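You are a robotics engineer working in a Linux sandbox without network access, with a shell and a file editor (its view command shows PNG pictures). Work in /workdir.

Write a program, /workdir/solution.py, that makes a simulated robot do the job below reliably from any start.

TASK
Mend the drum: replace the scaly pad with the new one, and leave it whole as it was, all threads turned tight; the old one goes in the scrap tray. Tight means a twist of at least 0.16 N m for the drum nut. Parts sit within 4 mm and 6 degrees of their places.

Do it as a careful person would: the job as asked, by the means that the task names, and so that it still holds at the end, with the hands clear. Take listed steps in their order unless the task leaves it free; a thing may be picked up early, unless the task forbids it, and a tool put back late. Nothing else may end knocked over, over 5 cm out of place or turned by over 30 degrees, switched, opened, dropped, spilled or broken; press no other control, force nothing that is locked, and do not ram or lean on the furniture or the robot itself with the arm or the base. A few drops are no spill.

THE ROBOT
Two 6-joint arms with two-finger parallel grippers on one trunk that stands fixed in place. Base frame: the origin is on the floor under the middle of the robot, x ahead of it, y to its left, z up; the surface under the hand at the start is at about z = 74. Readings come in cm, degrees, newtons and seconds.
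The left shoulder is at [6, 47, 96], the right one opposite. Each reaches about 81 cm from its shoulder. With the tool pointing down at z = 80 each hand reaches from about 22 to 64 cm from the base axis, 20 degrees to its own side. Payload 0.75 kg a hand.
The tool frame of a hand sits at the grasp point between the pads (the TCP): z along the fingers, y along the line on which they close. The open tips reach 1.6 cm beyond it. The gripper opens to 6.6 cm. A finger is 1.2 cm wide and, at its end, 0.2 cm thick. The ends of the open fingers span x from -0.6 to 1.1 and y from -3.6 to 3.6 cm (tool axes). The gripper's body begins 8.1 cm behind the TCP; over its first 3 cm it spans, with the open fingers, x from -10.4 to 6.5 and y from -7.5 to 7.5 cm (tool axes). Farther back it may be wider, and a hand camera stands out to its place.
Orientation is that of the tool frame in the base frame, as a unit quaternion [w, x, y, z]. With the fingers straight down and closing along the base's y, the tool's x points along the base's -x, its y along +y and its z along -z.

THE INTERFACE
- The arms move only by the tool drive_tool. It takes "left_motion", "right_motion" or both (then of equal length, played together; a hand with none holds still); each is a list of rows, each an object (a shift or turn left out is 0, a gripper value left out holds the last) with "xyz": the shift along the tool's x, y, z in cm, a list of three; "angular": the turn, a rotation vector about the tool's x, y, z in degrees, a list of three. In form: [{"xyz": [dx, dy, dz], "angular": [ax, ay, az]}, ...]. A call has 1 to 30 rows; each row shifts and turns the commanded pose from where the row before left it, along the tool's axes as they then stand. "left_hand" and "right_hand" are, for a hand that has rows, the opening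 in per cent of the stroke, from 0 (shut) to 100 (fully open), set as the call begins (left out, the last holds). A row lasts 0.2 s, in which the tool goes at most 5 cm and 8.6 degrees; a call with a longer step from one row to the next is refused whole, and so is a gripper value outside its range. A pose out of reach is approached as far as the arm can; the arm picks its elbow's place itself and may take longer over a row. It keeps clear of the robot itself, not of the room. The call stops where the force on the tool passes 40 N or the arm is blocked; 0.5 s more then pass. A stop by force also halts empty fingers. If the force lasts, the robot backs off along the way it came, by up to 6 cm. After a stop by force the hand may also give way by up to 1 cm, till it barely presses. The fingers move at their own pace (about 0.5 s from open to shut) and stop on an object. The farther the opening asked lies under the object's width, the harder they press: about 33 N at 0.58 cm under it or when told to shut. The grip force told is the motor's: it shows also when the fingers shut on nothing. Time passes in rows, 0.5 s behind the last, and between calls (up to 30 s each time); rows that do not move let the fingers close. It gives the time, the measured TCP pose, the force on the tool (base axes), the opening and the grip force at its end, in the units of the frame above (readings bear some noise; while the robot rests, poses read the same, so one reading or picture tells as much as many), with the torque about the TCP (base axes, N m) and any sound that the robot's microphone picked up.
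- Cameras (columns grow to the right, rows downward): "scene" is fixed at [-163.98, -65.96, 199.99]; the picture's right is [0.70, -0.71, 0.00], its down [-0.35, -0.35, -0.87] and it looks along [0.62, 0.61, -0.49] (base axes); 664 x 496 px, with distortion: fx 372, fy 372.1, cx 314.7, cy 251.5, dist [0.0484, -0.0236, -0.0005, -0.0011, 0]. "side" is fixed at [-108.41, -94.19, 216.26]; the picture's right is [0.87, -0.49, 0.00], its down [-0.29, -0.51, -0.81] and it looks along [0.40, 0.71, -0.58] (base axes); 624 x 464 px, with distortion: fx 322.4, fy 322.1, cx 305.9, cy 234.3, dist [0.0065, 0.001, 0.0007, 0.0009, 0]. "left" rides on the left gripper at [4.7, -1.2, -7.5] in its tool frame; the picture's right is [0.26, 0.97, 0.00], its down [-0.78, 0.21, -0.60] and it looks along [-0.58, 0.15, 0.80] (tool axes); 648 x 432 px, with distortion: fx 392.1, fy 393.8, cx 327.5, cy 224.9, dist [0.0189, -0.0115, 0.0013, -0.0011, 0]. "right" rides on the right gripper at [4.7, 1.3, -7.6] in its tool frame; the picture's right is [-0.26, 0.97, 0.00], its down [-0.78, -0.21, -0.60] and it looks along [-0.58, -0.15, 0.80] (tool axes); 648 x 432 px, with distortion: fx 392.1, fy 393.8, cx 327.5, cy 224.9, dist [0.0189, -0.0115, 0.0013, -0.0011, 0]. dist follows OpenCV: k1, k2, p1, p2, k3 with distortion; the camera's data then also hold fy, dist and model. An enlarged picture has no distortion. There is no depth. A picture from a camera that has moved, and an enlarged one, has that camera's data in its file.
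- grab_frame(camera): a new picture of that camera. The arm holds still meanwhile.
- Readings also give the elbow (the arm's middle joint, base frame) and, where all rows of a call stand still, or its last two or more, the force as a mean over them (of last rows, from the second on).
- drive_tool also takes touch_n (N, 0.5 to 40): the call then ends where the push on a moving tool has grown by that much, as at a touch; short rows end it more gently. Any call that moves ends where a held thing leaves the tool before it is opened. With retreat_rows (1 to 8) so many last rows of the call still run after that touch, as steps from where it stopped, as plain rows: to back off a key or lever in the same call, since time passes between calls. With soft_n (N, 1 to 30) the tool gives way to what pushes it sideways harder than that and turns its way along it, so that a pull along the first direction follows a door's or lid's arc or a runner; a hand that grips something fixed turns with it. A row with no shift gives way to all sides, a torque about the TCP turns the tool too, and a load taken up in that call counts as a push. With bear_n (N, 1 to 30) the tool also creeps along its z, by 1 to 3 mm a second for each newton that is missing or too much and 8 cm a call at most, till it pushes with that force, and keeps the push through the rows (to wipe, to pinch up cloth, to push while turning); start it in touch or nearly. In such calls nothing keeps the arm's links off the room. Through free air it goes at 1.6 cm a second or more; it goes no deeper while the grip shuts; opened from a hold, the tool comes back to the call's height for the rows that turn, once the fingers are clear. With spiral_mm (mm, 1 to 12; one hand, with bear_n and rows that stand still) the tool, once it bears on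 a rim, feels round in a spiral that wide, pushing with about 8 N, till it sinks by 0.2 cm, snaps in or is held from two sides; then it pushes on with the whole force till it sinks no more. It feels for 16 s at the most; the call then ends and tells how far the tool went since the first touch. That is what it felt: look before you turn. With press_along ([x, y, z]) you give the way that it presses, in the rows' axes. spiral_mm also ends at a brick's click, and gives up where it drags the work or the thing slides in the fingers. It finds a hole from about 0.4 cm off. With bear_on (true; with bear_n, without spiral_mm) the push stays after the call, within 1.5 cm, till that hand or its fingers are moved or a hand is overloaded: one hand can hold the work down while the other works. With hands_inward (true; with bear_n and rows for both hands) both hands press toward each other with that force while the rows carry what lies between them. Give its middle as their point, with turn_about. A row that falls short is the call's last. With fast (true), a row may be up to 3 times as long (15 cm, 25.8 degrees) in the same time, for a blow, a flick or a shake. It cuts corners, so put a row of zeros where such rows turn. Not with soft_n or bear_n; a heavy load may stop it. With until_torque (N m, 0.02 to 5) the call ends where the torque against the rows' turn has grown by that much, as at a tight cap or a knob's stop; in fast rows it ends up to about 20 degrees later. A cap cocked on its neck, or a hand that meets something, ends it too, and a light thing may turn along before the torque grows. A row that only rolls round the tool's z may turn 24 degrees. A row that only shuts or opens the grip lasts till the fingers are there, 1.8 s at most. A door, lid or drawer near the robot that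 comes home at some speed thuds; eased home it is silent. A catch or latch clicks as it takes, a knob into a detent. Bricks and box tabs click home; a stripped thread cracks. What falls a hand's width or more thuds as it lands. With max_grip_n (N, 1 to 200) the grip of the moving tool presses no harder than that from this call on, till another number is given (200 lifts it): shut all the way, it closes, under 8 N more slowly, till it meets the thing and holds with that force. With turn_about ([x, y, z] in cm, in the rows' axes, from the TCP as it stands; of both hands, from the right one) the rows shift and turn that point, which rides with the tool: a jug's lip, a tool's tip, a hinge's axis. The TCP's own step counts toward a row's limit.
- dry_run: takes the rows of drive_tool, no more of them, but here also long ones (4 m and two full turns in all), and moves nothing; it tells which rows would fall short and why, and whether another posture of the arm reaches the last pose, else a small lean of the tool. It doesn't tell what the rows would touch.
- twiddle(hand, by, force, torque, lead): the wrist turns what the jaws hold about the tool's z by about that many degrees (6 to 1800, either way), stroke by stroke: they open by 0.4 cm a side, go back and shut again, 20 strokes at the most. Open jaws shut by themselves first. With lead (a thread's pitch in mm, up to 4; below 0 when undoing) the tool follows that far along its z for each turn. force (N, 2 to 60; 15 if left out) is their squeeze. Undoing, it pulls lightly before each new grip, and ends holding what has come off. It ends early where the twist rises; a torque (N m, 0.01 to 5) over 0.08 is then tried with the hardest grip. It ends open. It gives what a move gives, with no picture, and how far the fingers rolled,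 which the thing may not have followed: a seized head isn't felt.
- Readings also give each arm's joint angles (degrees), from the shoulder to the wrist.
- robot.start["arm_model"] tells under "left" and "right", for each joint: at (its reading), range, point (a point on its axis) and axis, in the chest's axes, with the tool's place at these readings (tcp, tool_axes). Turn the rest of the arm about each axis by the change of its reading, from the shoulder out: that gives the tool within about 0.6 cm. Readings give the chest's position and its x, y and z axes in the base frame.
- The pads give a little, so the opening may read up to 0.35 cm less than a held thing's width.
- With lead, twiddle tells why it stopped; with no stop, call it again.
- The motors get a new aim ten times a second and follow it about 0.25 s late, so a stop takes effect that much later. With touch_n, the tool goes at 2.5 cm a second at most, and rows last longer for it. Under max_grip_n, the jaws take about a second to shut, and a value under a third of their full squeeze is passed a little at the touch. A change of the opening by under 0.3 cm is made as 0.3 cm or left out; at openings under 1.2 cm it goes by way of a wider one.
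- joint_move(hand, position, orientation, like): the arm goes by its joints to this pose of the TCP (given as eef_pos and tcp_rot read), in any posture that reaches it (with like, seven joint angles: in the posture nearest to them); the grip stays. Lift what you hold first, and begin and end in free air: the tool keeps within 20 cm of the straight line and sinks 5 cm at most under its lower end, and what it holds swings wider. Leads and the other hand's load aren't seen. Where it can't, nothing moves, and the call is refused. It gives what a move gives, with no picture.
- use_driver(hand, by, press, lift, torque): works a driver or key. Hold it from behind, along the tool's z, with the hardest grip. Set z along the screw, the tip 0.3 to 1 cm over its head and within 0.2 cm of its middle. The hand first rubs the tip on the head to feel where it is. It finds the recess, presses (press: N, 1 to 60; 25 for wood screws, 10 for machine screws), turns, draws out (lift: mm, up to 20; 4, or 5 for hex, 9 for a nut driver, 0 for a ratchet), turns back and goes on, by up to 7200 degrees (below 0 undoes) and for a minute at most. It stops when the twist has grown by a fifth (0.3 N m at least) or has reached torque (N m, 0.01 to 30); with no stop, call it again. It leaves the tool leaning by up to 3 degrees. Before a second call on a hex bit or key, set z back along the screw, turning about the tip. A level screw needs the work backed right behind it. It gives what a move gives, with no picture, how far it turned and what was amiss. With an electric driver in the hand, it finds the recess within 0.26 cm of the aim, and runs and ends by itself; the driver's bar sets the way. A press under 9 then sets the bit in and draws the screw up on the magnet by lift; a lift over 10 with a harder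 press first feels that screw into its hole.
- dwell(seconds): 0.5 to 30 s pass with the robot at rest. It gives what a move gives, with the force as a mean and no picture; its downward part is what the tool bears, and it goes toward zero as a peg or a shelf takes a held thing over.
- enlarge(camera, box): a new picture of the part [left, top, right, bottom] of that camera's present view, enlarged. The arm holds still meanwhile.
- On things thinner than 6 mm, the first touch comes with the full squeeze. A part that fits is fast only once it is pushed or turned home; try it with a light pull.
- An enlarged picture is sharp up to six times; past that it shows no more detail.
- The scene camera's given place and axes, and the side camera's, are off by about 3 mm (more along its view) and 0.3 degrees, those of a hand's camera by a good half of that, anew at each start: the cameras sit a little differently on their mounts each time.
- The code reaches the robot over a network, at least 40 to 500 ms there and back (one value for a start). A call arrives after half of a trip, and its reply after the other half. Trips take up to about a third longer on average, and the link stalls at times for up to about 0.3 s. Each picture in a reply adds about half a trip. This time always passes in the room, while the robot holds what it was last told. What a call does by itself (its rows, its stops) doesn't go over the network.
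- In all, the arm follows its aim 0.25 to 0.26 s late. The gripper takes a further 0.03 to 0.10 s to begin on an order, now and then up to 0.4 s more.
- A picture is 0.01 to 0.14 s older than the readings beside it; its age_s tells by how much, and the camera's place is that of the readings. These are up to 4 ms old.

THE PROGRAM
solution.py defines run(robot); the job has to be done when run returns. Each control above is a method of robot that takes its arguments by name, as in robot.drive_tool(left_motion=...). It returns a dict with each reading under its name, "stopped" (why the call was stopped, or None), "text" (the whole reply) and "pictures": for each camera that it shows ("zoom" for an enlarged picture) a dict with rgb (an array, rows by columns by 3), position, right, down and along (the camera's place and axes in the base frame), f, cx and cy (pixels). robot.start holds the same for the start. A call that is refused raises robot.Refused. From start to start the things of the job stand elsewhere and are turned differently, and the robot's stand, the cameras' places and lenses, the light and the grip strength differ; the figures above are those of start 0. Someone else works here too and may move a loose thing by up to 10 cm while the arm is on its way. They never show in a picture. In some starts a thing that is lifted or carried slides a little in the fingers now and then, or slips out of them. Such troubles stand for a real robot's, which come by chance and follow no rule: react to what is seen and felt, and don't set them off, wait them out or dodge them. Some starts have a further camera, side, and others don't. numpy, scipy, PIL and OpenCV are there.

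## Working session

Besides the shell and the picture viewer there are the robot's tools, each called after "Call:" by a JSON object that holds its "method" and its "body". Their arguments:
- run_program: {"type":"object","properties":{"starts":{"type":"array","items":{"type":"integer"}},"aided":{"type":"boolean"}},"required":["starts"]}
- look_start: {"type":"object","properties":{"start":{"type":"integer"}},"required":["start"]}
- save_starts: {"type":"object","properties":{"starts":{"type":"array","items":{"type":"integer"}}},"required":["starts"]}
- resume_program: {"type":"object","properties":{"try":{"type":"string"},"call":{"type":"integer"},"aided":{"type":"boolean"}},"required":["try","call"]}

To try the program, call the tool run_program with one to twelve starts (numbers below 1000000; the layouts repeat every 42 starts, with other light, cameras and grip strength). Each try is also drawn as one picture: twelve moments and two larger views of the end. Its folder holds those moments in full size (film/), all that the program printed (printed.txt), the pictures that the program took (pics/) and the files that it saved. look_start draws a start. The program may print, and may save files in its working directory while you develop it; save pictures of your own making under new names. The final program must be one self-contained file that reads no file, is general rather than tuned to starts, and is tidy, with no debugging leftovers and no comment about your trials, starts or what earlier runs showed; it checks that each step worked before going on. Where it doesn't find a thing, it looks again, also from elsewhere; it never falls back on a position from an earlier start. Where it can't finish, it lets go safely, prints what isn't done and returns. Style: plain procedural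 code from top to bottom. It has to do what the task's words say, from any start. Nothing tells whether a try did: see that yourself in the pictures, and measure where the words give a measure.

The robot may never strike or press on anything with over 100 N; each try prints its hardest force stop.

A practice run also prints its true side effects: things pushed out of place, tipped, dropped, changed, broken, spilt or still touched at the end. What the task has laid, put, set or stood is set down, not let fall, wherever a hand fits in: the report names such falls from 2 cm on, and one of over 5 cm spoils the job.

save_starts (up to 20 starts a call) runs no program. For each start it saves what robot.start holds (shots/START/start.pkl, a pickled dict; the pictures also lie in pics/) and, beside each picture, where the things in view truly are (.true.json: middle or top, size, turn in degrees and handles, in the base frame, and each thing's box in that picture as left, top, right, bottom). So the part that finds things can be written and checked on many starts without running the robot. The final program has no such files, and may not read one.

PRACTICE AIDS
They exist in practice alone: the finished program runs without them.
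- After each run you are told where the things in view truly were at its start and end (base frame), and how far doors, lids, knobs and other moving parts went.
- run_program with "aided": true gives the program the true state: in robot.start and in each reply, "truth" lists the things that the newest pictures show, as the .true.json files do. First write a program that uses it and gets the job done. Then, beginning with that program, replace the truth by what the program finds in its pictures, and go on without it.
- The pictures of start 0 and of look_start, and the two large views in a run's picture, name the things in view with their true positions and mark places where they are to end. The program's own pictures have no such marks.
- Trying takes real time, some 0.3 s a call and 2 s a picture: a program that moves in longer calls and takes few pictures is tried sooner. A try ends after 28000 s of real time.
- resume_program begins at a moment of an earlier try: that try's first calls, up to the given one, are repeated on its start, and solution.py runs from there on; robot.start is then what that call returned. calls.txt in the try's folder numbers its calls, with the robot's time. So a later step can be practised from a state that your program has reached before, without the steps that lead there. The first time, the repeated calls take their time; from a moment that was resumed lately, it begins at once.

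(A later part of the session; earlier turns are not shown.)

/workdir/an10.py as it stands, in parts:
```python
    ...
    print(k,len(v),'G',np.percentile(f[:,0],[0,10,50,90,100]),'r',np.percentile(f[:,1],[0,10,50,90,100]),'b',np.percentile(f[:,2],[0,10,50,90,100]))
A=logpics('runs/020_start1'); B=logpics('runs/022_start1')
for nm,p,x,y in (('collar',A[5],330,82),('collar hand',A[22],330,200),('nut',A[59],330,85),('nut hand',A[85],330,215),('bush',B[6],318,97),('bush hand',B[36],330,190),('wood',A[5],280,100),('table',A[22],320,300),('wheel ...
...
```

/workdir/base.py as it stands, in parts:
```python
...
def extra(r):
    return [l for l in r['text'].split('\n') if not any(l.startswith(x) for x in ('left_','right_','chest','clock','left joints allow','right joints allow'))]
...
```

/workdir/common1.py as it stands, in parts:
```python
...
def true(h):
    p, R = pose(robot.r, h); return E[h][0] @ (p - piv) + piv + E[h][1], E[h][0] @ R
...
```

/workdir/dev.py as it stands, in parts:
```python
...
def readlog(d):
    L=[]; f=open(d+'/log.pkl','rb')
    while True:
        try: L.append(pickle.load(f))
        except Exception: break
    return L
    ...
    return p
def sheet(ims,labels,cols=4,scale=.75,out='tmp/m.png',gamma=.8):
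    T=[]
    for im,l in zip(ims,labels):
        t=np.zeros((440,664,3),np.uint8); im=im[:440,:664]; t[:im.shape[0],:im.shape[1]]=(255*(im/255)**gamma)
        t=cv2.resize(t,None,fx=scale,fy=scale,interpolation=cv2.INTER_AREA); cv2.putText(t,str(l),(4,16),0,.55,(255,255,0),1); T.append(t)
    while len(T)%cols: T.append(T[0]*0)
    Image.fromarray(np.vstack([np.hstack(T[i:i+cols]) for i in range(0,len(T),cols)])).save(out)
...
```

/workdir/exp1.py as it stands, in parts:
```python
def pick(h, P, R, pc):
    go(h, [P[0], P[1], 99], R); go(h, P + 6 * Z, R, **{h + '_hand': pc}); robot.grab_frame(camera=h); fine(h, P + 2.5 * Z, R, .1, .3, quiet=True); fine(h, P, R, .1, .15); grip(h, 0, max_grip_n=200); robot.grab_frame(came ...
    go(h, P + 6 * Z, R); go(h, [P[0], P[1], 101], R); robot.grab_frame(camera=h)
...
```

```bash
cd /workdir && python3 - <<'EOF'
from dev import *
from base import extra
import glob,re,collections
C=collections.OrderedDict()
for d in sorted(glob.glob('runs/*')):
    try: L=readlog(d)
    except Exception as e: continue
    for it in L:
        if len(it)!=4: continue
        n,name,k,r=it
        if 'text' not in r or name in('start','grab_frame','enlarge'): continue
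        for l in extra(r):
            key=re.sub(r'[-\d.]+','#',l)[:90]
            C.setdefault((name,key,re.sub(r'[-\d.]+','#',str(r.get('stopped')))[:60]),[0,l[:300],d,n])[0]+=1
for k,v in list(C.items())[:40]: print(k[0],'|',k[2],'|',v)
L=readlog('runs/022_start1'); print([ (n,name,list(r.keys())) for n,name,k,r in L[2:4]]); print(L[3][3]['text'])
EOF
```

```text
drive_tool | stopped in row # (right hand): the force on the tool passed  | [1, 'heard: pop', 'runs/006_start1', 32]
drive_tool | stopped in row # (right hand): the force on the tool passed  | [3, 'stops so far: 1, the hardest at 52 N', 'runs/006_start1', 32]
drive_tool | stopped in row # (right hand): the force on the tool passed  | [3, 'stopped in row 5 (right hand): the force on the tool passed its limit at 52 N (the readings are from after the stop); the commanded pose is now the measured one', 'runs/006_start1', 32]
drive_tool | None | [5, 'stops so far: 2, the hardest at 52 N', 'runs/006_start1', 34]
drive_tool | None | [2, "right hand out of reach, approached as far as the arm can: row 1 (row 1: the arm can't take that pose from this posture; short by 0.0 cm and 5.0 degrees)", 'runs/006_start1', 35]
twiddle | the jaws are shut, and hold nothing | [1, 'stops so far: 3, the hardest at 52 N', 'runs/006_start1', 42]
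twiddle | the jaws are shut, and hold nothing | [1, 'fingers rolled: 0.0', 'runs/006_start1', 42]
twiddle | the jaws are shut, and hold nothing | [1, 'strokes: 0', 'runs/006_start1', 42]
twiddle | the jaws are shut, and hold nothing | [1, 'stopped: the jaws are shut, and hold nothing', 'runs/006_start1', 42]
drive_tool | None | [2, "left hand out of reach, approached as far as the arm can: row 5 (row 5: the arm can't take that pose from this posture; short by 0.6 cm and 3.0 degrees)", 'runs/007_start1', 5]
drive_tool | stopped in row # (left hand): the force on the tool changed  | [1, "stopped in row 10 (left hand): the force on the tool changed by as much as was asked; the commanded pose now lies on the row's line, as far along as the tool got", 'runs/007_start1', 20]
drive_tool | None | [1, 'heard: pop', 'runs/007_start1', 29]
drive_tool | stopped in row # (right hand): the force on the tool changed | [1, "stopped in row 9 (right hand): the force on the tool changed by as much as was asked; the commanded pose now lies on the row's line, as far along as the tool got", 'runs/008_start1', 9]
twiddle | None | [5, 'fingers rolled: -202.0', 'runs/008_start1', 24]
twiddle | None | [5, 'strokes: 4', 'runs/008_start1', 24]
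drive_tool | None | [16, "right hand out of reach, approached as far as the arm can: row 6 (row 6: the arm would meet the robot's body; short by 0.6 cm and 0.0 degrees)", 'runs/012_start1', 32]
drive_tool | stopped in row # (left hand): the held thing left the tool;  | [1, 'stopped in row 3 (left hand): the held thing left the tool; the commanded pose is now the measured one', 'runs/016_start1', 10]
drive_tool | None | [1, 'left hand out of reach, approached as far as the arm can: row 7 (row 7: the arm is stretched; short by 0.8 cm and 0.0 degrees)', 'runs/016_start1', 16]
drive_tool | None | [6, 'right hand out of reach, approached as far as the arm can: row 2 (row 2: joint 6 at its end (1 is at the shoulder); short by 0.1 cm and 12.0 degrees)', 'runs/021_start1', 17]
drive_tool | None | [1, 'heard: snap', 'runs/022_start1', 219]
[(2, 'grab_frame', ['stopped', 'text', 'taken', 'truth', 'pictures']), (3, 'drive_tool', ['stopped', 'text', 'clock', 'left_eef_pos', 'left_tcp_rot', 'left_ft_force', 'left_wrist_torque', 'left_opening', 'left_grip_force', 'left_joint angles', 'left_elbow', 'right_eef_pos', 'right_tcp_rot', 'right_ft_force', 'right_wrist_torque', 'right_opening', 'right_grip_force', 'right_joint angles', 'right_elbow', "right joints allow a turn about the tool's z of", 'chest position', 'chest axes', 'truth', 'pictures'])]
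clock: 803.7
left_eef_pos: [32.4, 5.0, 96.02]
left_tcp_rot: [0.387, 0.459, 0.771, -0.213]
left_ft_force: [-0.8, 0.2, 1.0]
left_wrist_torque: [0.01, 0.0, 0.0]
left_opening: 6.6
left_grip_force: 0.0
left_joint angles: [57.0, 6.1, 0.0, 118.5, 32.4, 3.6, -36.0]
left_elbow: [10.99, 39.41, 125.2]
right_eef_pos: [36.38, -6.33, 102.26]
right_tcp_rot: [-0.011, -0.43, 0.902, -0.014]
right_ft_force: [-5.0, -5.7, -2.2]
right_wrist_torque: [0.02, 0.0, -0.04]
right_opening: 4.28
right_grip_force: 0.1
right_joint angles: [53.6, 34.3, 0.0, 46.5, -0.8, 101.1, 2.3]
right_elbow: [19.0, -29.39, 117.39]
right joints allow a turn about the tool's z of: [170.0, -170.0]
chest position: [0.01, 0.01, 96.01]
chest axes: [[1.0, 0.0, 0.0], [0.0, 1.0, 0.0], [0.0, 0.0, 1.0]]
```

```bash
mkdir -p /workdir/src && cd /workdir/src && cat > a_head.py <<'EOF'
"""Mend the drum: take off bush, nut, collar and wheel, change the pad, and build it up again.

Lengths are in cm, angles in degrees. The arms read their joints some degrees wrong, so each
arm is first calibrated on the drum's wheel, and every part is measured by a hand camera right
before it is gripped or put in place.
"""
from types import SimpleNamespace

import cv2
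import numpy as np
from scipy.ndimage import gaussian_filter1d
from scipy.optimize import least_squares
from scipy.spatial.transform import Rotation

UP = np.array([0., 0., 1.])
UPRIGHT = np.eye(3)
TABLE = 74.0
BOARD = TABLE + 1.2
PIN_TOP = TABLE + 21.6
STROKE = 6.6

# Parts as stacks of cylinders (radius, from, to), measured from their foot. "rings" are further
# edges (x, y, radius, height), "face" is the round face to search for (radius, height), "tint"
# is ln(red/green), ln(blue/green), and "seat" is the foot's height on the drum.
HOLES = [(2.6 * np.cos(a), 2.6 * np.sin(a), .79, 1.2) for a in np.radians(np.arange(0, 360, 60))]
WHEEL = SimpleNamespace(name='end wheel', solids=[(6.8, .8, 1.2), (1.2, 1.2, 2.8)], rings=HOLES + [(0, 0, 1.2, 2.8)],
                        face=(6.8, 1.2), tint=(-.14, .08), seat=TABLE + 14.6, height=2.8)
COLLAR = SimpleNamespace(name='thrust collar', solids=[(1.1, 0, 1.)], rings=[(0, 0, 1.1, 1.), (0, 0, .55, 1.)],
                         face=(1.1, 1.), tint=(.85, -.36), seat=TABLE + 17.4, height=1.)
NUT = SimpleNamespace(name='drum nut', solids=[(1.47, .3, 1.4)], rings=[(0, 0, 1.47, 1.4), (0, 0, .42, 1.4)],
                      face=(1.47, 1.4), tint=(.25, -.87), seat=TABLE + 18.4, height=1.4)
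BUSH = SimpleNamespace(name='axle bush', solids=[(.85, 0, 1.75), (.7, 1.75, 1.9)], rings=[],
                       face=(.8, 1.8), tint=(.03, -.08), seat=TABLE + 20.05, height=1.9)
PAD = SimpleNamespace(name='new pad', solids=[(6.2, 0, 12.)], rings=[(0, 0, 6.2, 12.), (0, 0, 4.45, 12.)],
                      face=(6.2, 12.), tint=(-.42, .18), seat=TABLE + 3.4, height=12.)

# Edges of the open fingers in the right tool frame: outer edge, tip, inner edge.
FINGERS = np.array([[[1.081, -4.433, 0], [.885, -3.267, 1.551], [-.138, -3.267, 1.551], [-1.381, -3.741, -1]],
                    [[1.137, 4.249, 0], [.919, 3.289, 1.552], [-.127, 3.278, 1.551], [-1.478, 3.692, -1]]])

# How far each joint trails its command, held back by friction.
SLACK = np.array([.3, .7, .5, .15, .05, .3])
JOINTS = [0, 1, 3, 4, 5, 6]

link = SimpleNamespace(robot=None, now=None, heard='')


class Trouble(Exception):
    """A step did not work."""


class Lost(Trouble):
    """The hand no longer holds its part."""

EOF
cat > b_arm.py <<'EOF'

# ---------------------------------------------------------------- kinematics

def turn(vector):
    return cv2.Rodrigues(np.radians(np.asarray(vector, float)))[0]


def turn_vector(matrix):
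    return Rotation.from_matrix(matrix).as_rotvec(degrees=True)


def heading(angle):
    return np.array([np.cos(np.radians(angle)), np.sin(np.radians(angle)), 0])


def at_height(point, z):
    return np.array([point[0], point[1], z], float)


def new_arm(name, start):
    model = start['arm_model'][name]
    chest = np.array(start['chest position'], float)
    axes = np.array(model['axis'], float)[JOINTS]
    points = np.array(model['point'], float)[JOINTS] + chest
    arm = SimpleNamespace(
        name=name, side=1 if name == 'left' else -1, at=np.array(model['at'], float)[JOINTS],
        limits=np.array(model['range'], float)[JOINTS], axes=axes / np.linalg.norm(axes, axis=1)[:, None],
        points=points, shoulder=points[1], tcp=np.array(model['tcp']) + chest,
        frame=Rotation.from_matrix(np.array(model['tool_axes']).T).as_matrix(),
        offset=np.zeros(6), lag=np.zeros(6), sightings=[], drum=None, holds=None)
    return arm


def forward(arm, q):
    """Tool position, tool axes and Jacobian (per degree) at the joint angles q."""
    rot, shift, axes, points = np.eye(3), np.zeros(3), [], []
    for axis, point, angle in zip(arm.axes, arm.points, q - arm.at):
        axes.append(rot @ axis)
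        points.append(rot @ point + shift)
        step = turn(axis * angle)
        shift = shift + rot @ (point - step @ point)
        rot = rot @ step
    p = rot @ arm.tcp + shift
    return p, rot @ arm.frame, np.vstack([np.radians(np.cross(axes, p - np.array(points)).T), np.array(axes).T])


def read_pose(arm):
    w, x, y, z = link.now[arm.name + '_tcp_rot']
    return np.array(link.now[arm.name + '_eef_pos'], float), Rotation.from_quat([x, y, z, w]).as_matrix()


def joints(arm):
    """The joint readings, refined by the more finely given tool position."""
    q = np.array(link.now[arm.name + '_joint angles'], float)[JOINTS]
    p, rot = read_pose(arm)
    p0, rot0, jacobian = forward(arm, q)
    weight = np.array([100, 100, 100, 24, 24, 24.])
    miss = np.r_[p - p0, turn_vector(rot @ rot0.T)]
    return q + np.linalg.lstsq(np.vstack([jacobian * weight[:, None], 28 * np.eye(6)]),
                               np.r_[miss * weight, np.zeros(6)], rcond=None)[0]


def pose(arm):
    """Where the tool truly is, as far as the calibration tells."""
    return forward(arm, joints(arm) + arm.offset)[:2]


def inverse(arm, p, rot, q):
    """Joint readings, near q, at which the tool truly has the given pose."""
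    for _ in range(60):
        p0, rot0, jacobian = forward(arm, q + arm.offset)
        miss = np.r_[p - p0, turn_vector(rot @ rot0.T)]
        if np.abs(miss).max() < 1e-3:
            break
        step = np.linalg.solve(jacobian.T @ jacobian + 1e-5 * np.eye(6), jacobian.T @ miss)
        q = np.clip(q + step * min(1, 15 / np.abs(step).max()), arm.limits[:, 0] + 3, arm.limits[:, 1] - 3)
    return q


def bearing(arm, point):
    return np.degrees(np.arctan2(point[1] - arm.shoulder[1], point[0] - arm.shoulder[0]))


def pointing(yaw, pitch):
    """Tool axes for fingers that point down, raised by pitch toward the direction yaw."""
    return turn([0, 0, yaw]) @ turn([0, -pitch, 0]) @ np.diag([-1., 1., -1.])


def stretch(arm, p, rot):
    """Distance from the shoulder to the wrist."""
    return np.linalg.norm(p - 20 * rot[:, 2] - arm.shoulder)


# ---------------------------------------------------------------- motion

def drive(arm, rows, opening=None, **options):
    """Play the rows. False if the arm was stopped or fell short."""
    if opening is not None:
        options[arm.name + '_hand'] = float(np.clip(100 * opening / STROKE, 0, 100))
    for first in range(0, len(rows), 30):
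        link.now = link.robot.drive_tool(**{arm.name + '_motion': rows[first:first + 30]}, **options)
        text = link.now['text']
        link.heard += ''.join(line for line in text.splitlines() if line.startswith('heard'))
        if link.now['stopped']:
            arm.lag = np.zeros(6)
            if 'left the tool' in link.now['stopped']:
                raise Lost('a part slipped out of the fingers')
            return False
        if 'out of reach' in text:
            return False
    return True


def rows_between(arm, q0, q1, step):
    """Rows that lead on a straight line from the pose at q0 to the pose at q1."""
    (p0, rot, _), (p1, rot1, _) = forward(arm, q0), forward(arm, q1)
    twist = turn_vector(rot.T @ rot1)
    count = int(max(1, np.ceil(np.linalg.norm(p1 - p0) / step), np.ceil(np.linalg.norm(twist) / min(7, 5 * step))))
    rows = []
    for _ in range(count):
        rows.append({'xyz': (rot.T @ (p1 - p0) / count).tolist(), 'angular': (twist / count).tolist()})
        rot = rot @ turn(twist / count)
    return rows


def travel(arm, p, rot, step=3., **options):
    """One straight move through free air; it ends within about a centimetre."""
    q = joints(arm)
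    goal = inverse(arm, p, rot, q)
    (p0, rot0), (p1, rot1, _) = pose(arm), forward(arm, goal + arm.offset)
    last = min(1, 3 / max(np.linalg.norm(p1 - p0), 1e-6))
    near = inverse(arm, p1 + last * (p0 - p1), turn(last * turn_vector(rot0 @ rot1.T)) @ rot1, goal)
    lag = np.clip(arm.lag + 3 * (goal - near), -SLACK, SLACK)
    rows = rows_between(arm, q + arm.lag, goal + lag, step)
    arm.lag = lag
    return drive(arm, rows, **options)


def nudge(arm, change, first=np.zeros(6), **options):
    """Change the joints' commands a little, the part "first" ahead of the rest, and keep track of their lag."""
    q = joints(arm)
    rows = rows_between(arm, q, q + first, .8) if np.abs(first).max() > .25 else []
    rows += rows_between(arm, q + first * bool(rows), q + change, .6)
    done = drive(arm, rows + [{}], **options)
    moved = joints(arm) - q
    if done:
        arm.lag = np.where(np.abs(moved) > .15, SLACK * np.sign(moved), np.clip(arm.lag + change - moved, -SLACK, SLACK))
    return done, moved


def settle(arm, p, rot, across=.05, along=.12, tries=14, **options):
    """Bring the tool to a nearby pose, moving as few joints as will do. False if it didn't get there."""
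    weight = np.array([50, 50, 20, 1.7, 1.7, 1.7])
    for attempt in range(tries + 1):
        p0, rot0, jacobian = forward(arm, joints(arm) + arm.offset)
        miss = np.r_[p - p0, turn_vector(rot @ rot0.T)]
        if np.hypot(*miss[:2]) < across and abs(miss[2]) < along and np.linalg.norm(miss[3:]) < 1.3:
            return True
        if attempt == tries:
            break
        best = np.inf
        for choice in np.ndindex(2, 2, 2, 2):
            used = np.flatnonzero(choice[:3] + (1, 1) + choice[3:])
            system = np.vstack([jacobian[:, used] * weight[:, None], .3 * np.eye(len(used))])
            wish = np.r_[miss * weight, np.zeros(len(used))]
            x = np.linalg.lstsq(system, wish, rcond=None)[0]
            cost = ((system @ x - wish) ** 2).sum() + .7 * len(used)
            if cost < best:
                best, need = cost, np.zeros(6)
                need[used] = x
        take_up = np.where(need != 0, .9 * SLACK * np.sign(need) - arm.lag, -.3 * arm.lag)
        done, moved = nudge(arm, .9 * need + take_up, take_up, **options)
        if not done:
            break
        stuck = (np.abs(need) > .1) & (np.abs(moved) < .1)
        arm.lag -= stuck * np.sign(need) * SLACK * .25
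    return False


def grip(arm, opening):
    drive(arm, [{}] * 3, opening)
    return link.now[arm.name + '_opening']


def load(arm):
    """The torque (N m) with which the shoulder's lifting joint is pushed up."""
    column = forward(arm, joints(arm))[2][:, 1]
    wrench = np.r_[np.degrees(link.now[arm.name + '_ft_force']) / 100, link.now[arm.name + '_wrist_torque']]
    return column @ wrench * np.sign(column[2])

EOF
cat > c_eye.py <<'EOF'

# ---------------------------------------------------------------- pictures

def camera_axes(picture):
    return Rotation.from_matrix(np.stack([picture['right'], picture['down'], picture['along']], 1)).as_matrix()


def project(view, points):
    local = (points - view.eye) @ view.axes
    depth = np.maximum(local[..., 2], .5)
    x, y = local[..., 0] / depth, local[..., 1] / depth
    k1, k2, p1, p2, k3 = view.dist
    r2 = np.minimum(x * x + y * y, 1.5)
    gain = 1 + r2 * (k1 + r2 * (k2 + r2 * k3))
    x, y = x * gain + 2 * p1 * x * y + p2 * (r2 + 2 * x * x), y * gain + p1 * (r2 + 2 * y * y) + 2 * p2 * x * y
    return np.stack([x, y], -1) * view.focal + view.centre


def new_view(picture, eye, axes):
    image = 16 * np.sqrt(picture['rgb'].astype(np.float32))
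    slope = np.linalg.norm(cv2.Sobel(cv2.GaussianBlur(image, (0, 0), 1.), cv2.CV_32F, 1, 0) / 8, axis=2)
    covered = np.ones(image.shape[:2], np.uint8)
    covered[3:-3, 3:-3] = 0
    return SimpleNamespace(image=image, grain=float(np.median(slope)), covered=covered, eye=eye, axes=axes,
                           focal=np.array([picture['f'], picture.get('fy', picture['f'])]),
                           centre=np.array([picture['cx'], picture['cy']]), dist=picture.get('dist', np.zeros(5)))


def cover(view, points, margin):
    """Mark the part of the picture that lies behind a convex body."""
    hull = cv2.convexHull(np.clip(project(view, points), -5000, 5000).astype(np.int32))
    cv2.fillConvexPoly(view.covered, hull, 1)
    cv2.polylines(view.covered, [hull], True, 1, 2 * margin)


def view_of(arm, picture):
    p, rot = pose(arm)
    view = new_view(picture, p + rot @ arm.eye, rot @ arm.eye_axes)
    view.q, view.tcp, view.rot = joints(arm), p, rot
    for finger in FINGERS * [1, -arm.side, 1]:
        finger[:, 1] -= np.sign(finger[0, 1]) * (STROKE - link.now[arm.name + '_opening']) / 2
        ends = [finger[1] + 3.5 * (finger[0] - finger[1]), finger[2] + 2.6 * (finger[3] - finger[2])]
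        cover(view, p + np.vstack([finger, ends]) @ rot.T, 4)
    return view


def look(arm):
    return view_of(arm, link.robot.grab_frame(camera=arm.name)['pictures'][arm.name])


def sample(image, pixels, mode=cv2.INTER_LINEAR):
    pixels = pixels.astype(np.float32)
    return cv2.remap(image, pixels[..., 0], pixels[..., 1], mode, borderMode=cv2.BORDER_REPLICATE)


def find_edges(view, points, tangents, window):
    """Look for an edge across each model point. Gives how far off it is (pixels), how clear it is,
    and how that distance changes as the point moves."""
    pixels = project(view, points)
    along = project(view, points + .01 * tangents) - pixels
    along /= np.linalg.norm(along, axis=1)[:, None] + 1e-12
    normal = along[:, ::-1] * [1, -1]
    rate = np.stack([((project(view, points + .01 * e) - pixels) * normal).sum(1) * 100 for e in np.eye(3)], 1)
    steps = np.arange(-window - 2, window + 2.01, .5)
    lines = pixels[:, None] + steps[None, :, None] * normal[:, None]
    profile = sum(sample(view.image, lines + shift * along[:, None]) for shift in (-1.5, 0, 1.5)) / 3
    slope = 2 * np.linalg.norm(gaussian_filter1d(profile, 1.6, axis=1, order=1), axis=2)
    peak = np.zeros(slope.shape, bool)
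    peak[:, 3:-3] = (slope[:, 3:-3] >= slope[:, 2:-4]) & (slope[:, 3:-3] > slope[:, 4:-2])
    peak &= sample(view.covered, lines, cv2.INTER_NEAREST) == 0
    score = peak * np.minimum(slope, 12 * view.grain + .2 * slope) * np.exp(-.5 * (steps / (.7 * window)) ** 2)
    row, best = np.arange(len(points)), np.clip(score.argmax(1), 1, len(steps) - 2)
    before, top, after = slope[row, best - 1], slope[row, best], slope[row, best + 1]
    distance = steps[best] + .25 * np.clip((before - after) / np.minimum(before - 2 * top + after, -1e-6), -1, 1)
    return distance, peak[row, best] * top / view.grain, rate


def robust_step(rates, distances, weights, scale, stiffness, pull):
    """Least-squares step in which outliers count for little; stiffness draws it toward pull."""
    x = np.zeros(rates.shape[1])
    for spread in (2 * scale, 1.5 * scale, scale, scale, scale, scale):
        w = weights / (1 + ((rates @ x - distances) / spread) ** 2) / max(scale, 1) ** 2
        x = np.linalg.solve(rates.T @ (w[:, None] * rates) + np.diag(stiffness), rates.T @ (w * distances) + stiffness * pull)
    return x


def calibrate_camera(arm, picture):
    """Find the camera's place on the hand from the edges of the open fingers."""
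    p, rot = read_pose(arm)
    arm.eye_axes = rot.T @ camera_axes(picture)
    given = rot.T @ (picture['position'] - p)
    view = new_view(picture, given, arm.eye_axes)
    points, tangents = [], []
    for finger in FINGERS * [1, -arm.side, 1]:
        finger[:, 1] -= np.sign(finger[0, 1]) * (STROKE - link.now[arm.name + '_opening']) / 2
        for a, b, count, end in zip(finger[:-1], finger[1:], (12, 6, 12), (.12, .2, .12)):
            points += [a + t * (b - a) for t in np.linspace(end, 1 - end, count)]
            tangents += [b - a] * count
    points, tangents = np.array(points), np.array(tangents)
    for window in (30, 24, 16, 10, 5, 3):
        distance, clear, rate = find_edges(view, points, tangents, window)
        view.eye = view.eye + robust_step(-rate, distance, 1. * (clear > 2), window / 5, np.full(3, 2.), given - view.eye)
    arm.eye = view.eye
    return np.mean((np.abs(distance) < 1) & (clear > 2)) > .6


# ---------------------------------------------------------------- finding round parts

def circle(x, y, radius, z, count):
    angles = np.linspace(0, 2 * np.pi, count, endpoint=False)
    outward = np.stack([np.cos(angles), np.sin(angles), np.zeros(count)], 1)
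    return radius * outward + [x, y, z], outward


def hidden(points, eye, solids):
    """Which of the points lie behind or inside one of the cylinders."""
    ray = eye - points
    a, b = (ray[:, :2] ** 2).sum(1), (points[:, :2] * ray[:, :2]).sum(1)
    result = np.zeros(len(points), bool)
    for radius, low, high in solids:
        square = b * b - a * ((points[:, :2] ** 2).sum(1) - (radius - .03) ** 2)
        root = np.sqrt(np.maximum(square, 0))
        t0, t1 = (low + .02 - points[:, 2]) / ray[:, 2], (high - .02 - points[:, 2]) / ray[:, 2]
        enter = np.maximum(np.maximum((-b - root) / a, np.minimum(t0, t1)), 0)
        leave = np.minimum(np.minimum((-b + root) / a, np.maximum(t0, t1)), 1)
        result |= (square > 0) & (enter < leave)
    return result


def outline(shape, eye):
    """Points and tangents along the edges of a shape that can be seen from eye."""
    per_cm = 70 / np.linalg.norm(eye - [0, 0, shape.solids[0][2]])
    points, tangents = [], []
    rims = [(ring, 0) for ring in shape.rings]
    for radius, low, high in shape.solids:
        if (0, 0, radius, high) not in shape.rings:
            rims.append(((0, 0, radius, high), -1 if eye[2] > high else 1))
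        rims.append(((0, 0, radius, low), 1 if eye[2] > low else -1))
        count = int((high - low) * per_cm * np.hypot(*eye[:2]) / np.linalg.norm(eye - [0, 0, high]))
        if count > 1 and np.hypot(*eye[:2]) > 1.3 * radius:
            for side in (-1, 1):
                angle = np.degrees(np.arctan2(eye[1], eye[0]) + side * np.arccos(radius / np.hypot(*eye[:2])))
                points.append(radius * heading(angle) + np.linspace(low, high, count + 2)[1:-1, None] * UP)
                tangents.append(np.tile(UP, (count, 1)))
    for ring, half in rims:
        rim, outward = circle(*ring, int(np.clip(2 * np.pi * ring[2] * per_cm, 12, 130)))
        keep = half * ((eye - rim) * outward).sum(1) >= 0
        points.append(rim[keep])
        tangents.append(np.cross(UP, outward[keep]))
    points, tangents = np.vstack(points), np.vstack(tangents)
    keep = ~hidden(points, eye, shape.solids)
    return points[keep], tangents[keep]


def measure(view, shape, p, rot, window):
    points, tangents = outline(shape, rot.T @ (view.eye - p))
    points, tangents = points @ rot.T, tangents @ rot.T
    keep = sample(view.covered, project(view, p + points)[None], cv2.INTER_NEAREST)[0] == 0
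    if not keep.any():
        return np.zeros(0), np.zeros(0), np.zeros((0, 6)), len(keep)
    distance, clear, rate = find_edges(view, p + points[keep], tangents[keep], window)
    return distance, clear, np.hstack([rate, np.radians(np.cross(points[keep], rate))]), len(keep)


def fit(views, shape, p, rot=UPRIGHT, play=(1, .3, 1), windows=(8, 5, 3, 2)):
    """Draw a shape onto the edges in the views. play tells how far it may be off sideways, in height
    and in tilt. The result holds its foot, its axes, the share of its outline in view and the share
    of that which lies on edges."""
    stiffness = .6 / np.array([play[0], play[0], play[1], play[2], play[2], 10.]) ** 2
    total = np.zeros(6)
    for window in windows:
        distance, clear, rate, count = zip(*[measure(view, shape, p, rot, window) for view in views])
        distance, clear, rate = np.concatenate(distance), np.concatenate(clear), np.vstack(rate)
        x = robust_step(rate, distance, np.clip((clear - 2) / 3, 0, 1), window / 4, stiffness, -total)
        p, rot, total = p + x[:3], turn(x[3:]) @ rot, total + x
    on_edge = (np.abs(rate @ x - distance) < 1) & (clear > 2.5)
    return SimpleNamespace(p=p, rot=rot, seen=len(distance) / sum(count), support=on_edge.sum() / max(len(distance), 20))


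def turn_to_holes(view, shape, p, rot):
    """Turn the wheel's model about its axis till its holes match those in the picture."""
    holes = SimpleNamespace(solids=shape.solids, rings=shape.rings[:6])
    scores = []
    for angle in range(0, 60, 4):
        distance, clear = measure(view, holes, p, rot @ turn([0, 0, angle]), 3)[:2]
        scores.append((np.clip(clear - 2, 0, 6) * np.exp(-distance ** 2 / 8)).sum())
    return rot @ turn([0, 0, 4 * np.argmax(scores)])


def plan(view, centre, half, cell):
    """The picture as a map of the level plane through centre: places, colours and what isn't covered."""
    steps = np.arange(-half, half + cell / 2, cell)
    places = centre + np.stack(np.meshgrid(steps, steps, [0], indexing='xy'), -1)[:, :, 0]
    pixels = project(view, places)
    blur = .4 * cell * view.focal[0] / np.linalg.norm(centre - view.eye)
    return (places, sample(cv2.GaussianBlur(view.image, (0, 0), max(blur, .5)), pixels),
            sample(view.covered, pixels, cv2.INTER_NEAREST) == 0)


def tint(colours):
    return 2 * np.log((colours[..., [0, 2]] + 4) / (colours[..., 1:2] + 4))


def spot(view, part, foot, radius):
    """The likeliest places of a part's foot within radius of foot, by its round face and its colour."""
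    size, height = part.face
    cell = size / 10
    places, colours, free = plan(view, foot + height * UP, radius + 1.4 * size, cell)
    gx, gy = cv2.Sobel(colours, cv2.CV_32F, 1, 0) / 8, cv2.Sobel(colours, cv2.CV_32F, 0, 1) / 8
    inner = cv2.erode(free.astype(np.float32), np.ones((3, 3)))
    weight = inner / ((gx * gx + gy * gy).sum(2) + (4 * view.grain) ** 2)
    x, y = np.meshgrid(np.arange(-13., 14), np.arange(-13., 14))
    ring = np.exp(-.5 * (np.hypot(x, y) - 10) ** 2) / (x * x + y * y + 1e-9)

    def gather(image, kernel):
        return cv2.filter2D(image.astype(np.float32), -1, kernel, borderType=cv2.BORDER_CONSTANT)

    whole = ring * (x * x + y * y)
    edge = gather((gx * gx - gy * gy).sum(2) * weight, ring * (x * x - y * y))
    edge += gather(2 * (gx * gy).sum(2) * weight, ring * 2 * x * y)
    edge /= .7 * gather(inner, whole) + .3 * whole.sum()
    disc = 1. * (np.hypot(x, y) < 8.5)
    alike = np.exp(-.5 * ((tint(colours) - part.tint) ** 2).sum(2) / .22 ** 2)
    score = edge * gather(alike * free, disc) / (.7 * gather(free, disc) + .3 * disc.sum())
    score *= np.linalg.norm(places[..., :2] - foot[:2], axis=2) <= radius
    peaks = (score == cv2.dilate(score, np.ones((7, 7)))) & (score > max(.03, .5 * score.max()))
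    return (places[peaks] - height * UP)[np.argsort(-score[peaks])[:3]]


def locate(view, part, foot, radius, play=(1, .3, 1), shape=None, rot=UPRIGHT):
    """Find a part whose foot is within radius of the given place, or give None."""
    shape = shape or part
    pixels = part.face[0] * view.focal[0] / np.linalg.norm(foot + part.face[1] * UP - view.eye)
    windows = [w for w in (20, 14, 9, 6, 4) if w < max(pixels / 6, 5)]
    best = None
    for place in spot(view, part, foot, radius):
        if part is WHEEL:
            rim = SimpleNamespace(solids=shape.solids, rings=[])
            found = fit([view], rim, place, rot, play, windows)
            found = fit([view], shape, found.p, turn_to_holes(view, shape, found.p, found.rot), play, (6, 4, 3, 2))
        else:
            found = fit([view], shape, place, rot, play, windows + [3, 2])
        if found.seen > .3 and found.support > (best.support if best else .45):
            best = found
    return best


def stack(parts):
    """The wheel with the given parts on top of it and the axle, as one shape."""
    solids, rings = list(WHEEL.solids), list(WHEEL.rings)
    for part in parts:
        rise = part.seat - WHEEL.seat
        solids += [(radius, low + rise, high + rise) for radius, low, high in part.solids]
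        rings += [(x, y, radius, z + rise) for x, y, radius, z in part.rings[:1]]
    if BUSH not in parts:
        solids.append((.3, PIN_TOP - 1.6 - WHEEL.seat, PIN_TOP - .1 - WHEEL.seat))
    return SimpleNamespace(solids=solids, rings=rings)

EOF
cd .. && cat > lib.py <<'EOF'
import sys, pickle, json
from dev import readlog, sheet, plot, Image
import glob
for f in sorted(glob.glob('/workdir/src/[a-y]_*.py')): exec(compile(open(f).read(), f, 'exec'))
np.set_printoptions(precision=2, suppress=True, linewidth=200)
def decode(p):
    p=dict(p)
    if p['rgb'].ndim<3: p['rgb']=cv2.imdecode(p['rgb'],1)
    return p
def boot(start):
    link.now=start; A={}
    for h in ('left','right'):
        A[h]=new_arm(h,start); A[h].ok=calibrate_camera(A[h],decode(start['pictures'][h]))
    return A
def frames(d):
    last=None; out={}
    for n,name,k,r in readlog(d):
        if 'left_eef_pos' in r: last=r
        if name=='grab_frame' and k['camera'] in ('left','right'): out[n]=(k['camera'],r['pictures'][k['camera']],last,{t['name']:t for t in r.get('truth',[])})
    return out
def vw(A,fr):
    link.now=fr[2]; return view_of(A[fr[0]],decode(fr[1]))
def overlay(view,items,s=1):
    im=np.clip((view.image/16)**2,0,255); im=255*(im/255)**.75
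    im[view.covered>0]=im[view.covered>0]*.7+[25,0,25]; im=cv2.resize(im.astype(np.uint8),None,fx=s,fy=s,interpolation=cv2.INTER_CUBIC)
    for shape,f in items:
        if f is None: continue
        P,T=outline(shape,f.rot.T@(view.eye-f.p)); P=f.p+P@f.rot.T; T=T@f.rot.T; uv=project(view,P); d,cl,_=find_edges(view,P,T,2)
        for (u,v),dd,c in zip(uv,d,cl):
            if 0<=u<648 and 0<=v<432 and not view.covered[int(v),int(u)]: cv2.circle(im,(int((u+.5)*s),int((v+.5)*s)),1,(0,255,0) if abs(dd)<1 and c>2.5 else (255,0,0),-1)
    return im
def tiles(ims,labels,cols,scale=1,out='tmp/m.png'):
    T=[]
    for im,l in zip(ims,labels):
        t=cv2.resize(im,None,fx=scale,fy=scale,interpolation=cv2.INTER_AREA); cv2.putText(t,str(l),(4,14),0,.5,(255,255,0),1); T.append(t)
    while len(T)%cols: T.append(T[0]*0)
    Image.fromarray(np.vstack([np.hstack(T[i:i+cols]) for i in range(0,len(T),cols)])).save(out)
EOF
cat > t1.py <<'EOF'
from lib import *
import time
I=[];L=[]; E=[]
for s in range(40):
    st=pickle.load(open(f'shots/{s}/start.pkl','rb')); A=boot(st)
    for h in A:
        T={t['name']:t for t in json.load(open(f'shots/{s}/pics/000_scene.true.json'))['things']}
        v=view_of(A[h],st['pictures'][h]); t=time.time()
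        sh=stack([COLLAR,NUT,BUSH]); f=locate(v,WHEEL,np.array([41,0,88.6]),18,(3,2,5),sh); t=time.time()-t
        g=locate(v,PAD,np.array([41,26,75.2]),22,(3,2,5))
        c=np.array(T['drum cage']['centre'])*[1,1,0]+[0,0,88.6]; pd=np.array(T['new pad']['centre'])-[0,0,6] if 'new pad' in T else 0
        E.append(A[h].eye)
        print(s,h,A[h].ok,'%.2f %.2f'%(v.grain,t), f and (f.p-c,turn_vector(f.rot)[:2],'%.2f %.2f'%(f.seen,f.support)),g and (g.p-pd,'%.2f %.2f'%(g.seen,g.support)))
        if f or g: I.append(overlay(v,[(sh,f),(PAD,g)])); L.append(f'{s}{h}')
print(np.mean(E[::2],0),np.mean(E[1::2],0),np.std(E[1::2],0))
tiles(I[:20],L,4,.7)
EOF
python3 t1.py
```

```text
0 left True 0.36 0.15 None (array([-0.41, -2.66, -1.94]), '0.85 0.68')
0 right True 0.76 0.04 (array([-1.43, -0.21, -0.54]), array([ 6.85, -3.  ]), '0.34 0.53') None
1 left True 0.78 0.15 None (array([ 0.87,  0.73, -0.27]), '1.00 0.68')
1 right True 0.73 0.09 (array([ 0.35, -0.69,  0.05]), array([ 2.13, -5.3 ]), '0.66 0.52') None
2 left True 0.84 0.05 (array([ 0.98,  0.24, -0.01]), array([ 0.3 , -2.49]), '0.36 0.99') (array([ 1.24,  0.5 , -0.2 ]), '0.98 0.68')
2 right True 1.01 0.12 None None
3 left True 0.88 0.13 None (array([-0.51,  0.14, -0.65]), '1.00 0.71')
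3 right True 0.89 0.09 (array([ 0.56, -2.78, -0.8 ]), array([-1.41,  2.62]), '0.48 0.85') None
4 left True 0.72 0.09 None (array([ 0.59,  0.85, -0.32]), '0.84 0.82')
4 right True 0.63 0.05 (array([0.29, 0.61, 0.07]), array([ 0.12, -1.23]), '0.47 0.95') (array([ -2.59, -26.07,   3.6 ]), '0.58 0.52')
5 left True 0.45 0.15 (array([ 0.26, 17.72, -0.76]), array([-2.13,  3.61]), '1.00 0.51') (array([ 2.36, -0.62,  0.04]), '1.00 0.74')
5 right True 0.73 0.09 None None
6 left True 0.44 0.05 (array([ 0.28,  0.96, -0.25]), array([0.55, 0.71]), '0.39 0.96') (array([-1.15,  1.59, -0.44]), '0.63 0.89')
6 right True 0.77 0.13 None None
7 left True 0.78 0.09 (array([ 0.09, -1.71,  0.82]), array([-2.27, -0.7 ]), '0.38 0.95') (array([ 0.84, -1.98, -0.24]), '1.00 0.74')
7 right True 0.61 0.13 None None
8 left True 0.35 0.09 None (array([0.35, 1.69, 0.6 ]), '0.50 0.90')
8 right True 0.52 0.13 None None
9 left True 0.37 0.13 None (array([ 1.81, -0.45,  0.01]), '0.73 0.76')
9 right True 0.67 0.05 (array([ 0.8 , -0.73, -0.01]), array([-1.74, -0.99]), '0.48 0.97') None
10 left True 0.64 0.13 None (array([ 1.02, -0.45, -0.  ]), '1.00 0.72')
10 right True 0.43 0.13 None (array([-2.27, -6.18, -2.23]), '0.37 0.51')
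11 left True 0.99 0.09 (array([ 0.41, -0.24, -0.18]), array([-0.28, -1.09]), '0.41 0.94') (array([ 1.17, -0.08, -0.28]), '1.00 0.72')
11 right True 0.49 0.13 None None
12 left True 0.38 0.09 None (array([ 1.15,  1.27, -0.16]), '1.00 0.69')
12 right True 0.46 0.14 None None
13 left True 0.79 0.14 (array([-0.64,  0.9 , -0.79]), array([-6.36, -9.81]), '0.47 0.55') (array([-0.41,  1.33, -0.58]), '0.67 0.84')
13 right True 1.01 0.05 (array([-0.73,  1.96,  0.58]), array([  7.5 , -15.73]), '0.34 0.53') None
14 left True 0.67 0.05 (array([-0.56,  0.05, -0.37]), array([-0.46,  1.5 ]), '0.51 0.87') (array([-0.92,  0.19, -1.09]), '0.65 0.80')
14 right True 0.79 0.14 (array([-0.38, -1.41, -0.41]), array([-0.29,  2.11]), '0.45 0.96') None
15 left True 0.77 0.15 None (array([ 1.84, -0.37, -0.41]), '0.59 0.81')
15 right True 0.55 0.05 (array([-1.16,  0.3 , -0.36]), array([1.82, 1.82]), '0.52 0.90') None
16 left True 0.37 0.10 (array([-0.7 , -0.27, -0.06]), array([-0.64,  1.76]), '0.41 0.91') (array([-0.79, -0.36, -0.78]), '0.89 0.71')
16 right True 0.90 0.10 (array([-0.41, -0.72, -0.21]), array([2.66, 2.66]), '0.35 0.98') None
17 left True 0.59 0.06 None (array([2.08, 1.48, 1.38]), '0.44 0.85')
17 right True 0.46 0.10 (array([ 0.6 , -0.92, -0.  ]), array([-0.76, -0.53]), '0.88 0.86') None
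18 left True 0.42 0.18 (array([-0.88, -1.77,  0.18]), array([-2.58,  1.05]), '0.50 0.88') (array([-0.41, -2.28, -0.97]), '1.00 0.78')
18 right True 0.94 0.18 None None
19 left True 0.43 0.10 (array([-0.95,  0.17, -0.63]), array([-0.11,  2.73]), '0.63 0.83') (array([-1.59,  0.17, -0.78]), '0.86 0.75')
19 right True 0.85 0.09 None None
20 left True 0.36 0.15 None (array([1.25, 0.95, 0.26]), '1.00 0.75')
20 right True 0.50 0.12 (array([ 1.41, -0.75, -0.27]), array([-2.17, -1.8 ]), '0.32 0.86') None
21 left True 0.49 0.14 (array([-1.62, -0.15, -0.69]), array([-0.05,  3.56]), '0.42 0.97') (array([-1.95, -0.3 , -1.65]), '0.92 0.72')
21 right True 0.63 0.14 None None
22 left True 0.60 0.10 (array([ 0.63,  1.65, -0.42]), array([1.43, 0.72]), '0.35 1.00') (array([-1.63,  2.38,  0.16]), '0.52 0.82')
22 right True 0.54 0.09 (array([ 0.6 , -1.39,  1.45]), array([-3.18, -2.59]), '0.45 0.49') None
23 left True 0.45 0.09 (array([3.09, 0.5 , 1.25]), array([ 0.47, -7.21]), '0.72 0.85') None
23 right True 0.65 0.14 None (array([  8.09, -31.05,   1.22]), '0.43 0.56')
24 left True 0.51 0.08 (array([-2.51,  0.15, -0.5 ]), array([0.54, 4.71]), '0.49 0.93') (array([-2.89,  0.23, -0.55]), '0.87 0.68')
24 right True 0.62 0.05 None None
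25 left True 0.48 0.13 (array([-0.24,  0.44, -0.24]), array([1.22, 0.19]), '0.34 0.92') (array([ 0.15,  0.45, -0.55]), '1.00 0.70')
25 right True 1.00 0.08 (array([-0.11, -1.54, -1.17]), array([-3.06,  1.85]), '0.37 0.67') None
26 left True 0.37 0.08 None (array([ 0.34,  1.76, -0.41]), '1.00 0.73')
26 right True 0.74 0.09 None (array([  2.04, -16.77,   3.82]), '0.35 0.62')
27 left True 0.51 0.21 (array([ 0.16, -0.53,  0.16]), array([-1.32, -0.36]), '0.47 0.89') (array([ 0.1 , -0.62, -0.48]), '0.63 0.82')
27 right True 0.87 0.21 None (array([  8.03, -28.05,   2.16]), '0.47 0.56')
28 left True 0.52 0.09 (array([ 0.05, -0.06,  0.26]), array([-0.2 ,  0.47]), '0.32 0.94') (array([-0.71, -0.14, -0.77]), '0.82 0.76')
28 right True 0.98 0.14 None None
29 left True 0.42 0.10 (array([-2.68,  0.06, -1.01]), array([-0.79,  6.22]), '0.62 0.92') (array([-9.37, -5.87, -0.92]), '0.81 0.46')
29 right True 0.50 0.15 None (array([ -2.41, -31.52,   1.74]), '0.49 0.55')
30 left True 0.59 0.13 None (array([ 0.8 ,  0.22, -0.41]), '1.00 0.76')
30 right True 0.60 0.14 None None
31 left True 0.69 0.09 (array([ 0.63, -0.18, -0.04]), array([-0.43, -1.34]), '0.40 0.97') (array([0.88, 0.05, 0.16]), '0.69 0.85')
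31 right True 0.44 0.15 None (array([ -2.73, -28.01,   4.17]), '0.44 0.46')
32 left True 0.45 0.17 (array([-0.66,  0.77, -0.37]), array([-1.77, -2.35]), '0.41 0.62') (array([-1.46,  0.94, -0.96]), '1.00 0.70')
32 right True 0.47 0.09 (array([ 2.25, -0.51, -0.19]), array([-1.64, -2.87]), '0.48 0.94') None
33 left True 0.46 0.05 (array([-0.57,  0.87, -0.67]), array([1.47, 1.31]), '0.50 0.94') (array([-0.38,  1.29, -0.62]), '0.93 0.77')
33 right True 0.94 0.08 (array([ 0.12, -1.89, -1.26]), array([ 4.39, -4.48]), '0.61 0.53') None
34 left True 0.72 0.09 (array([-1.2 , -0.3 , -0.35]), array([-0.01,  2.15]), '0.45 0.95') (array([-0.78, -0.45, -1.27]), '0.89 0.75')
34 right True 0.47 0.09 (array([ 1.2 , -0.12,  0.12]), array([ 0.16, -2.28]), '0.38 0.91') None
35 left True 0.55 0.02 None None
35 right True 0.65 0.34 None None
36 left False 0.42 0.27 None (array([ 2.49, -0.6 ,  1.05]), '0.61 0.86')
36 right True 1.03 0.09 (array([-0.16, -0.21, -0.11]), array([0.47, 0.54]), '0.39 0.90') None
37 left True 0.71 0.26 None (array([-0.21, -0.02, -0.99]), '1.00 0.73')
37 right True 1.07 0.17 None None
38 left True 0.37 0.05 (array([ 0.65,  0.79, -0.52]), array([ 1.06, -0.7 ]), '0.38 0.99') (array([ 0.04,  1.21, -0.46]), '0.90 0.73')
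38 right True 0.69 0.04 None None
39 left True 0.40 0.13 None (array([-2.42, -0.2 , -0.69]), '0.93 0.69')
39 right True 0.79 0.05 (array([ 0.55, -0.42, -0.32]), array([-0.01, -0.62]), '0.31 0.96') None
[ 4.74 -1.26 -7.61] [ 4.66  1.25 -7.51] [0.17 0.12 0.23]
```

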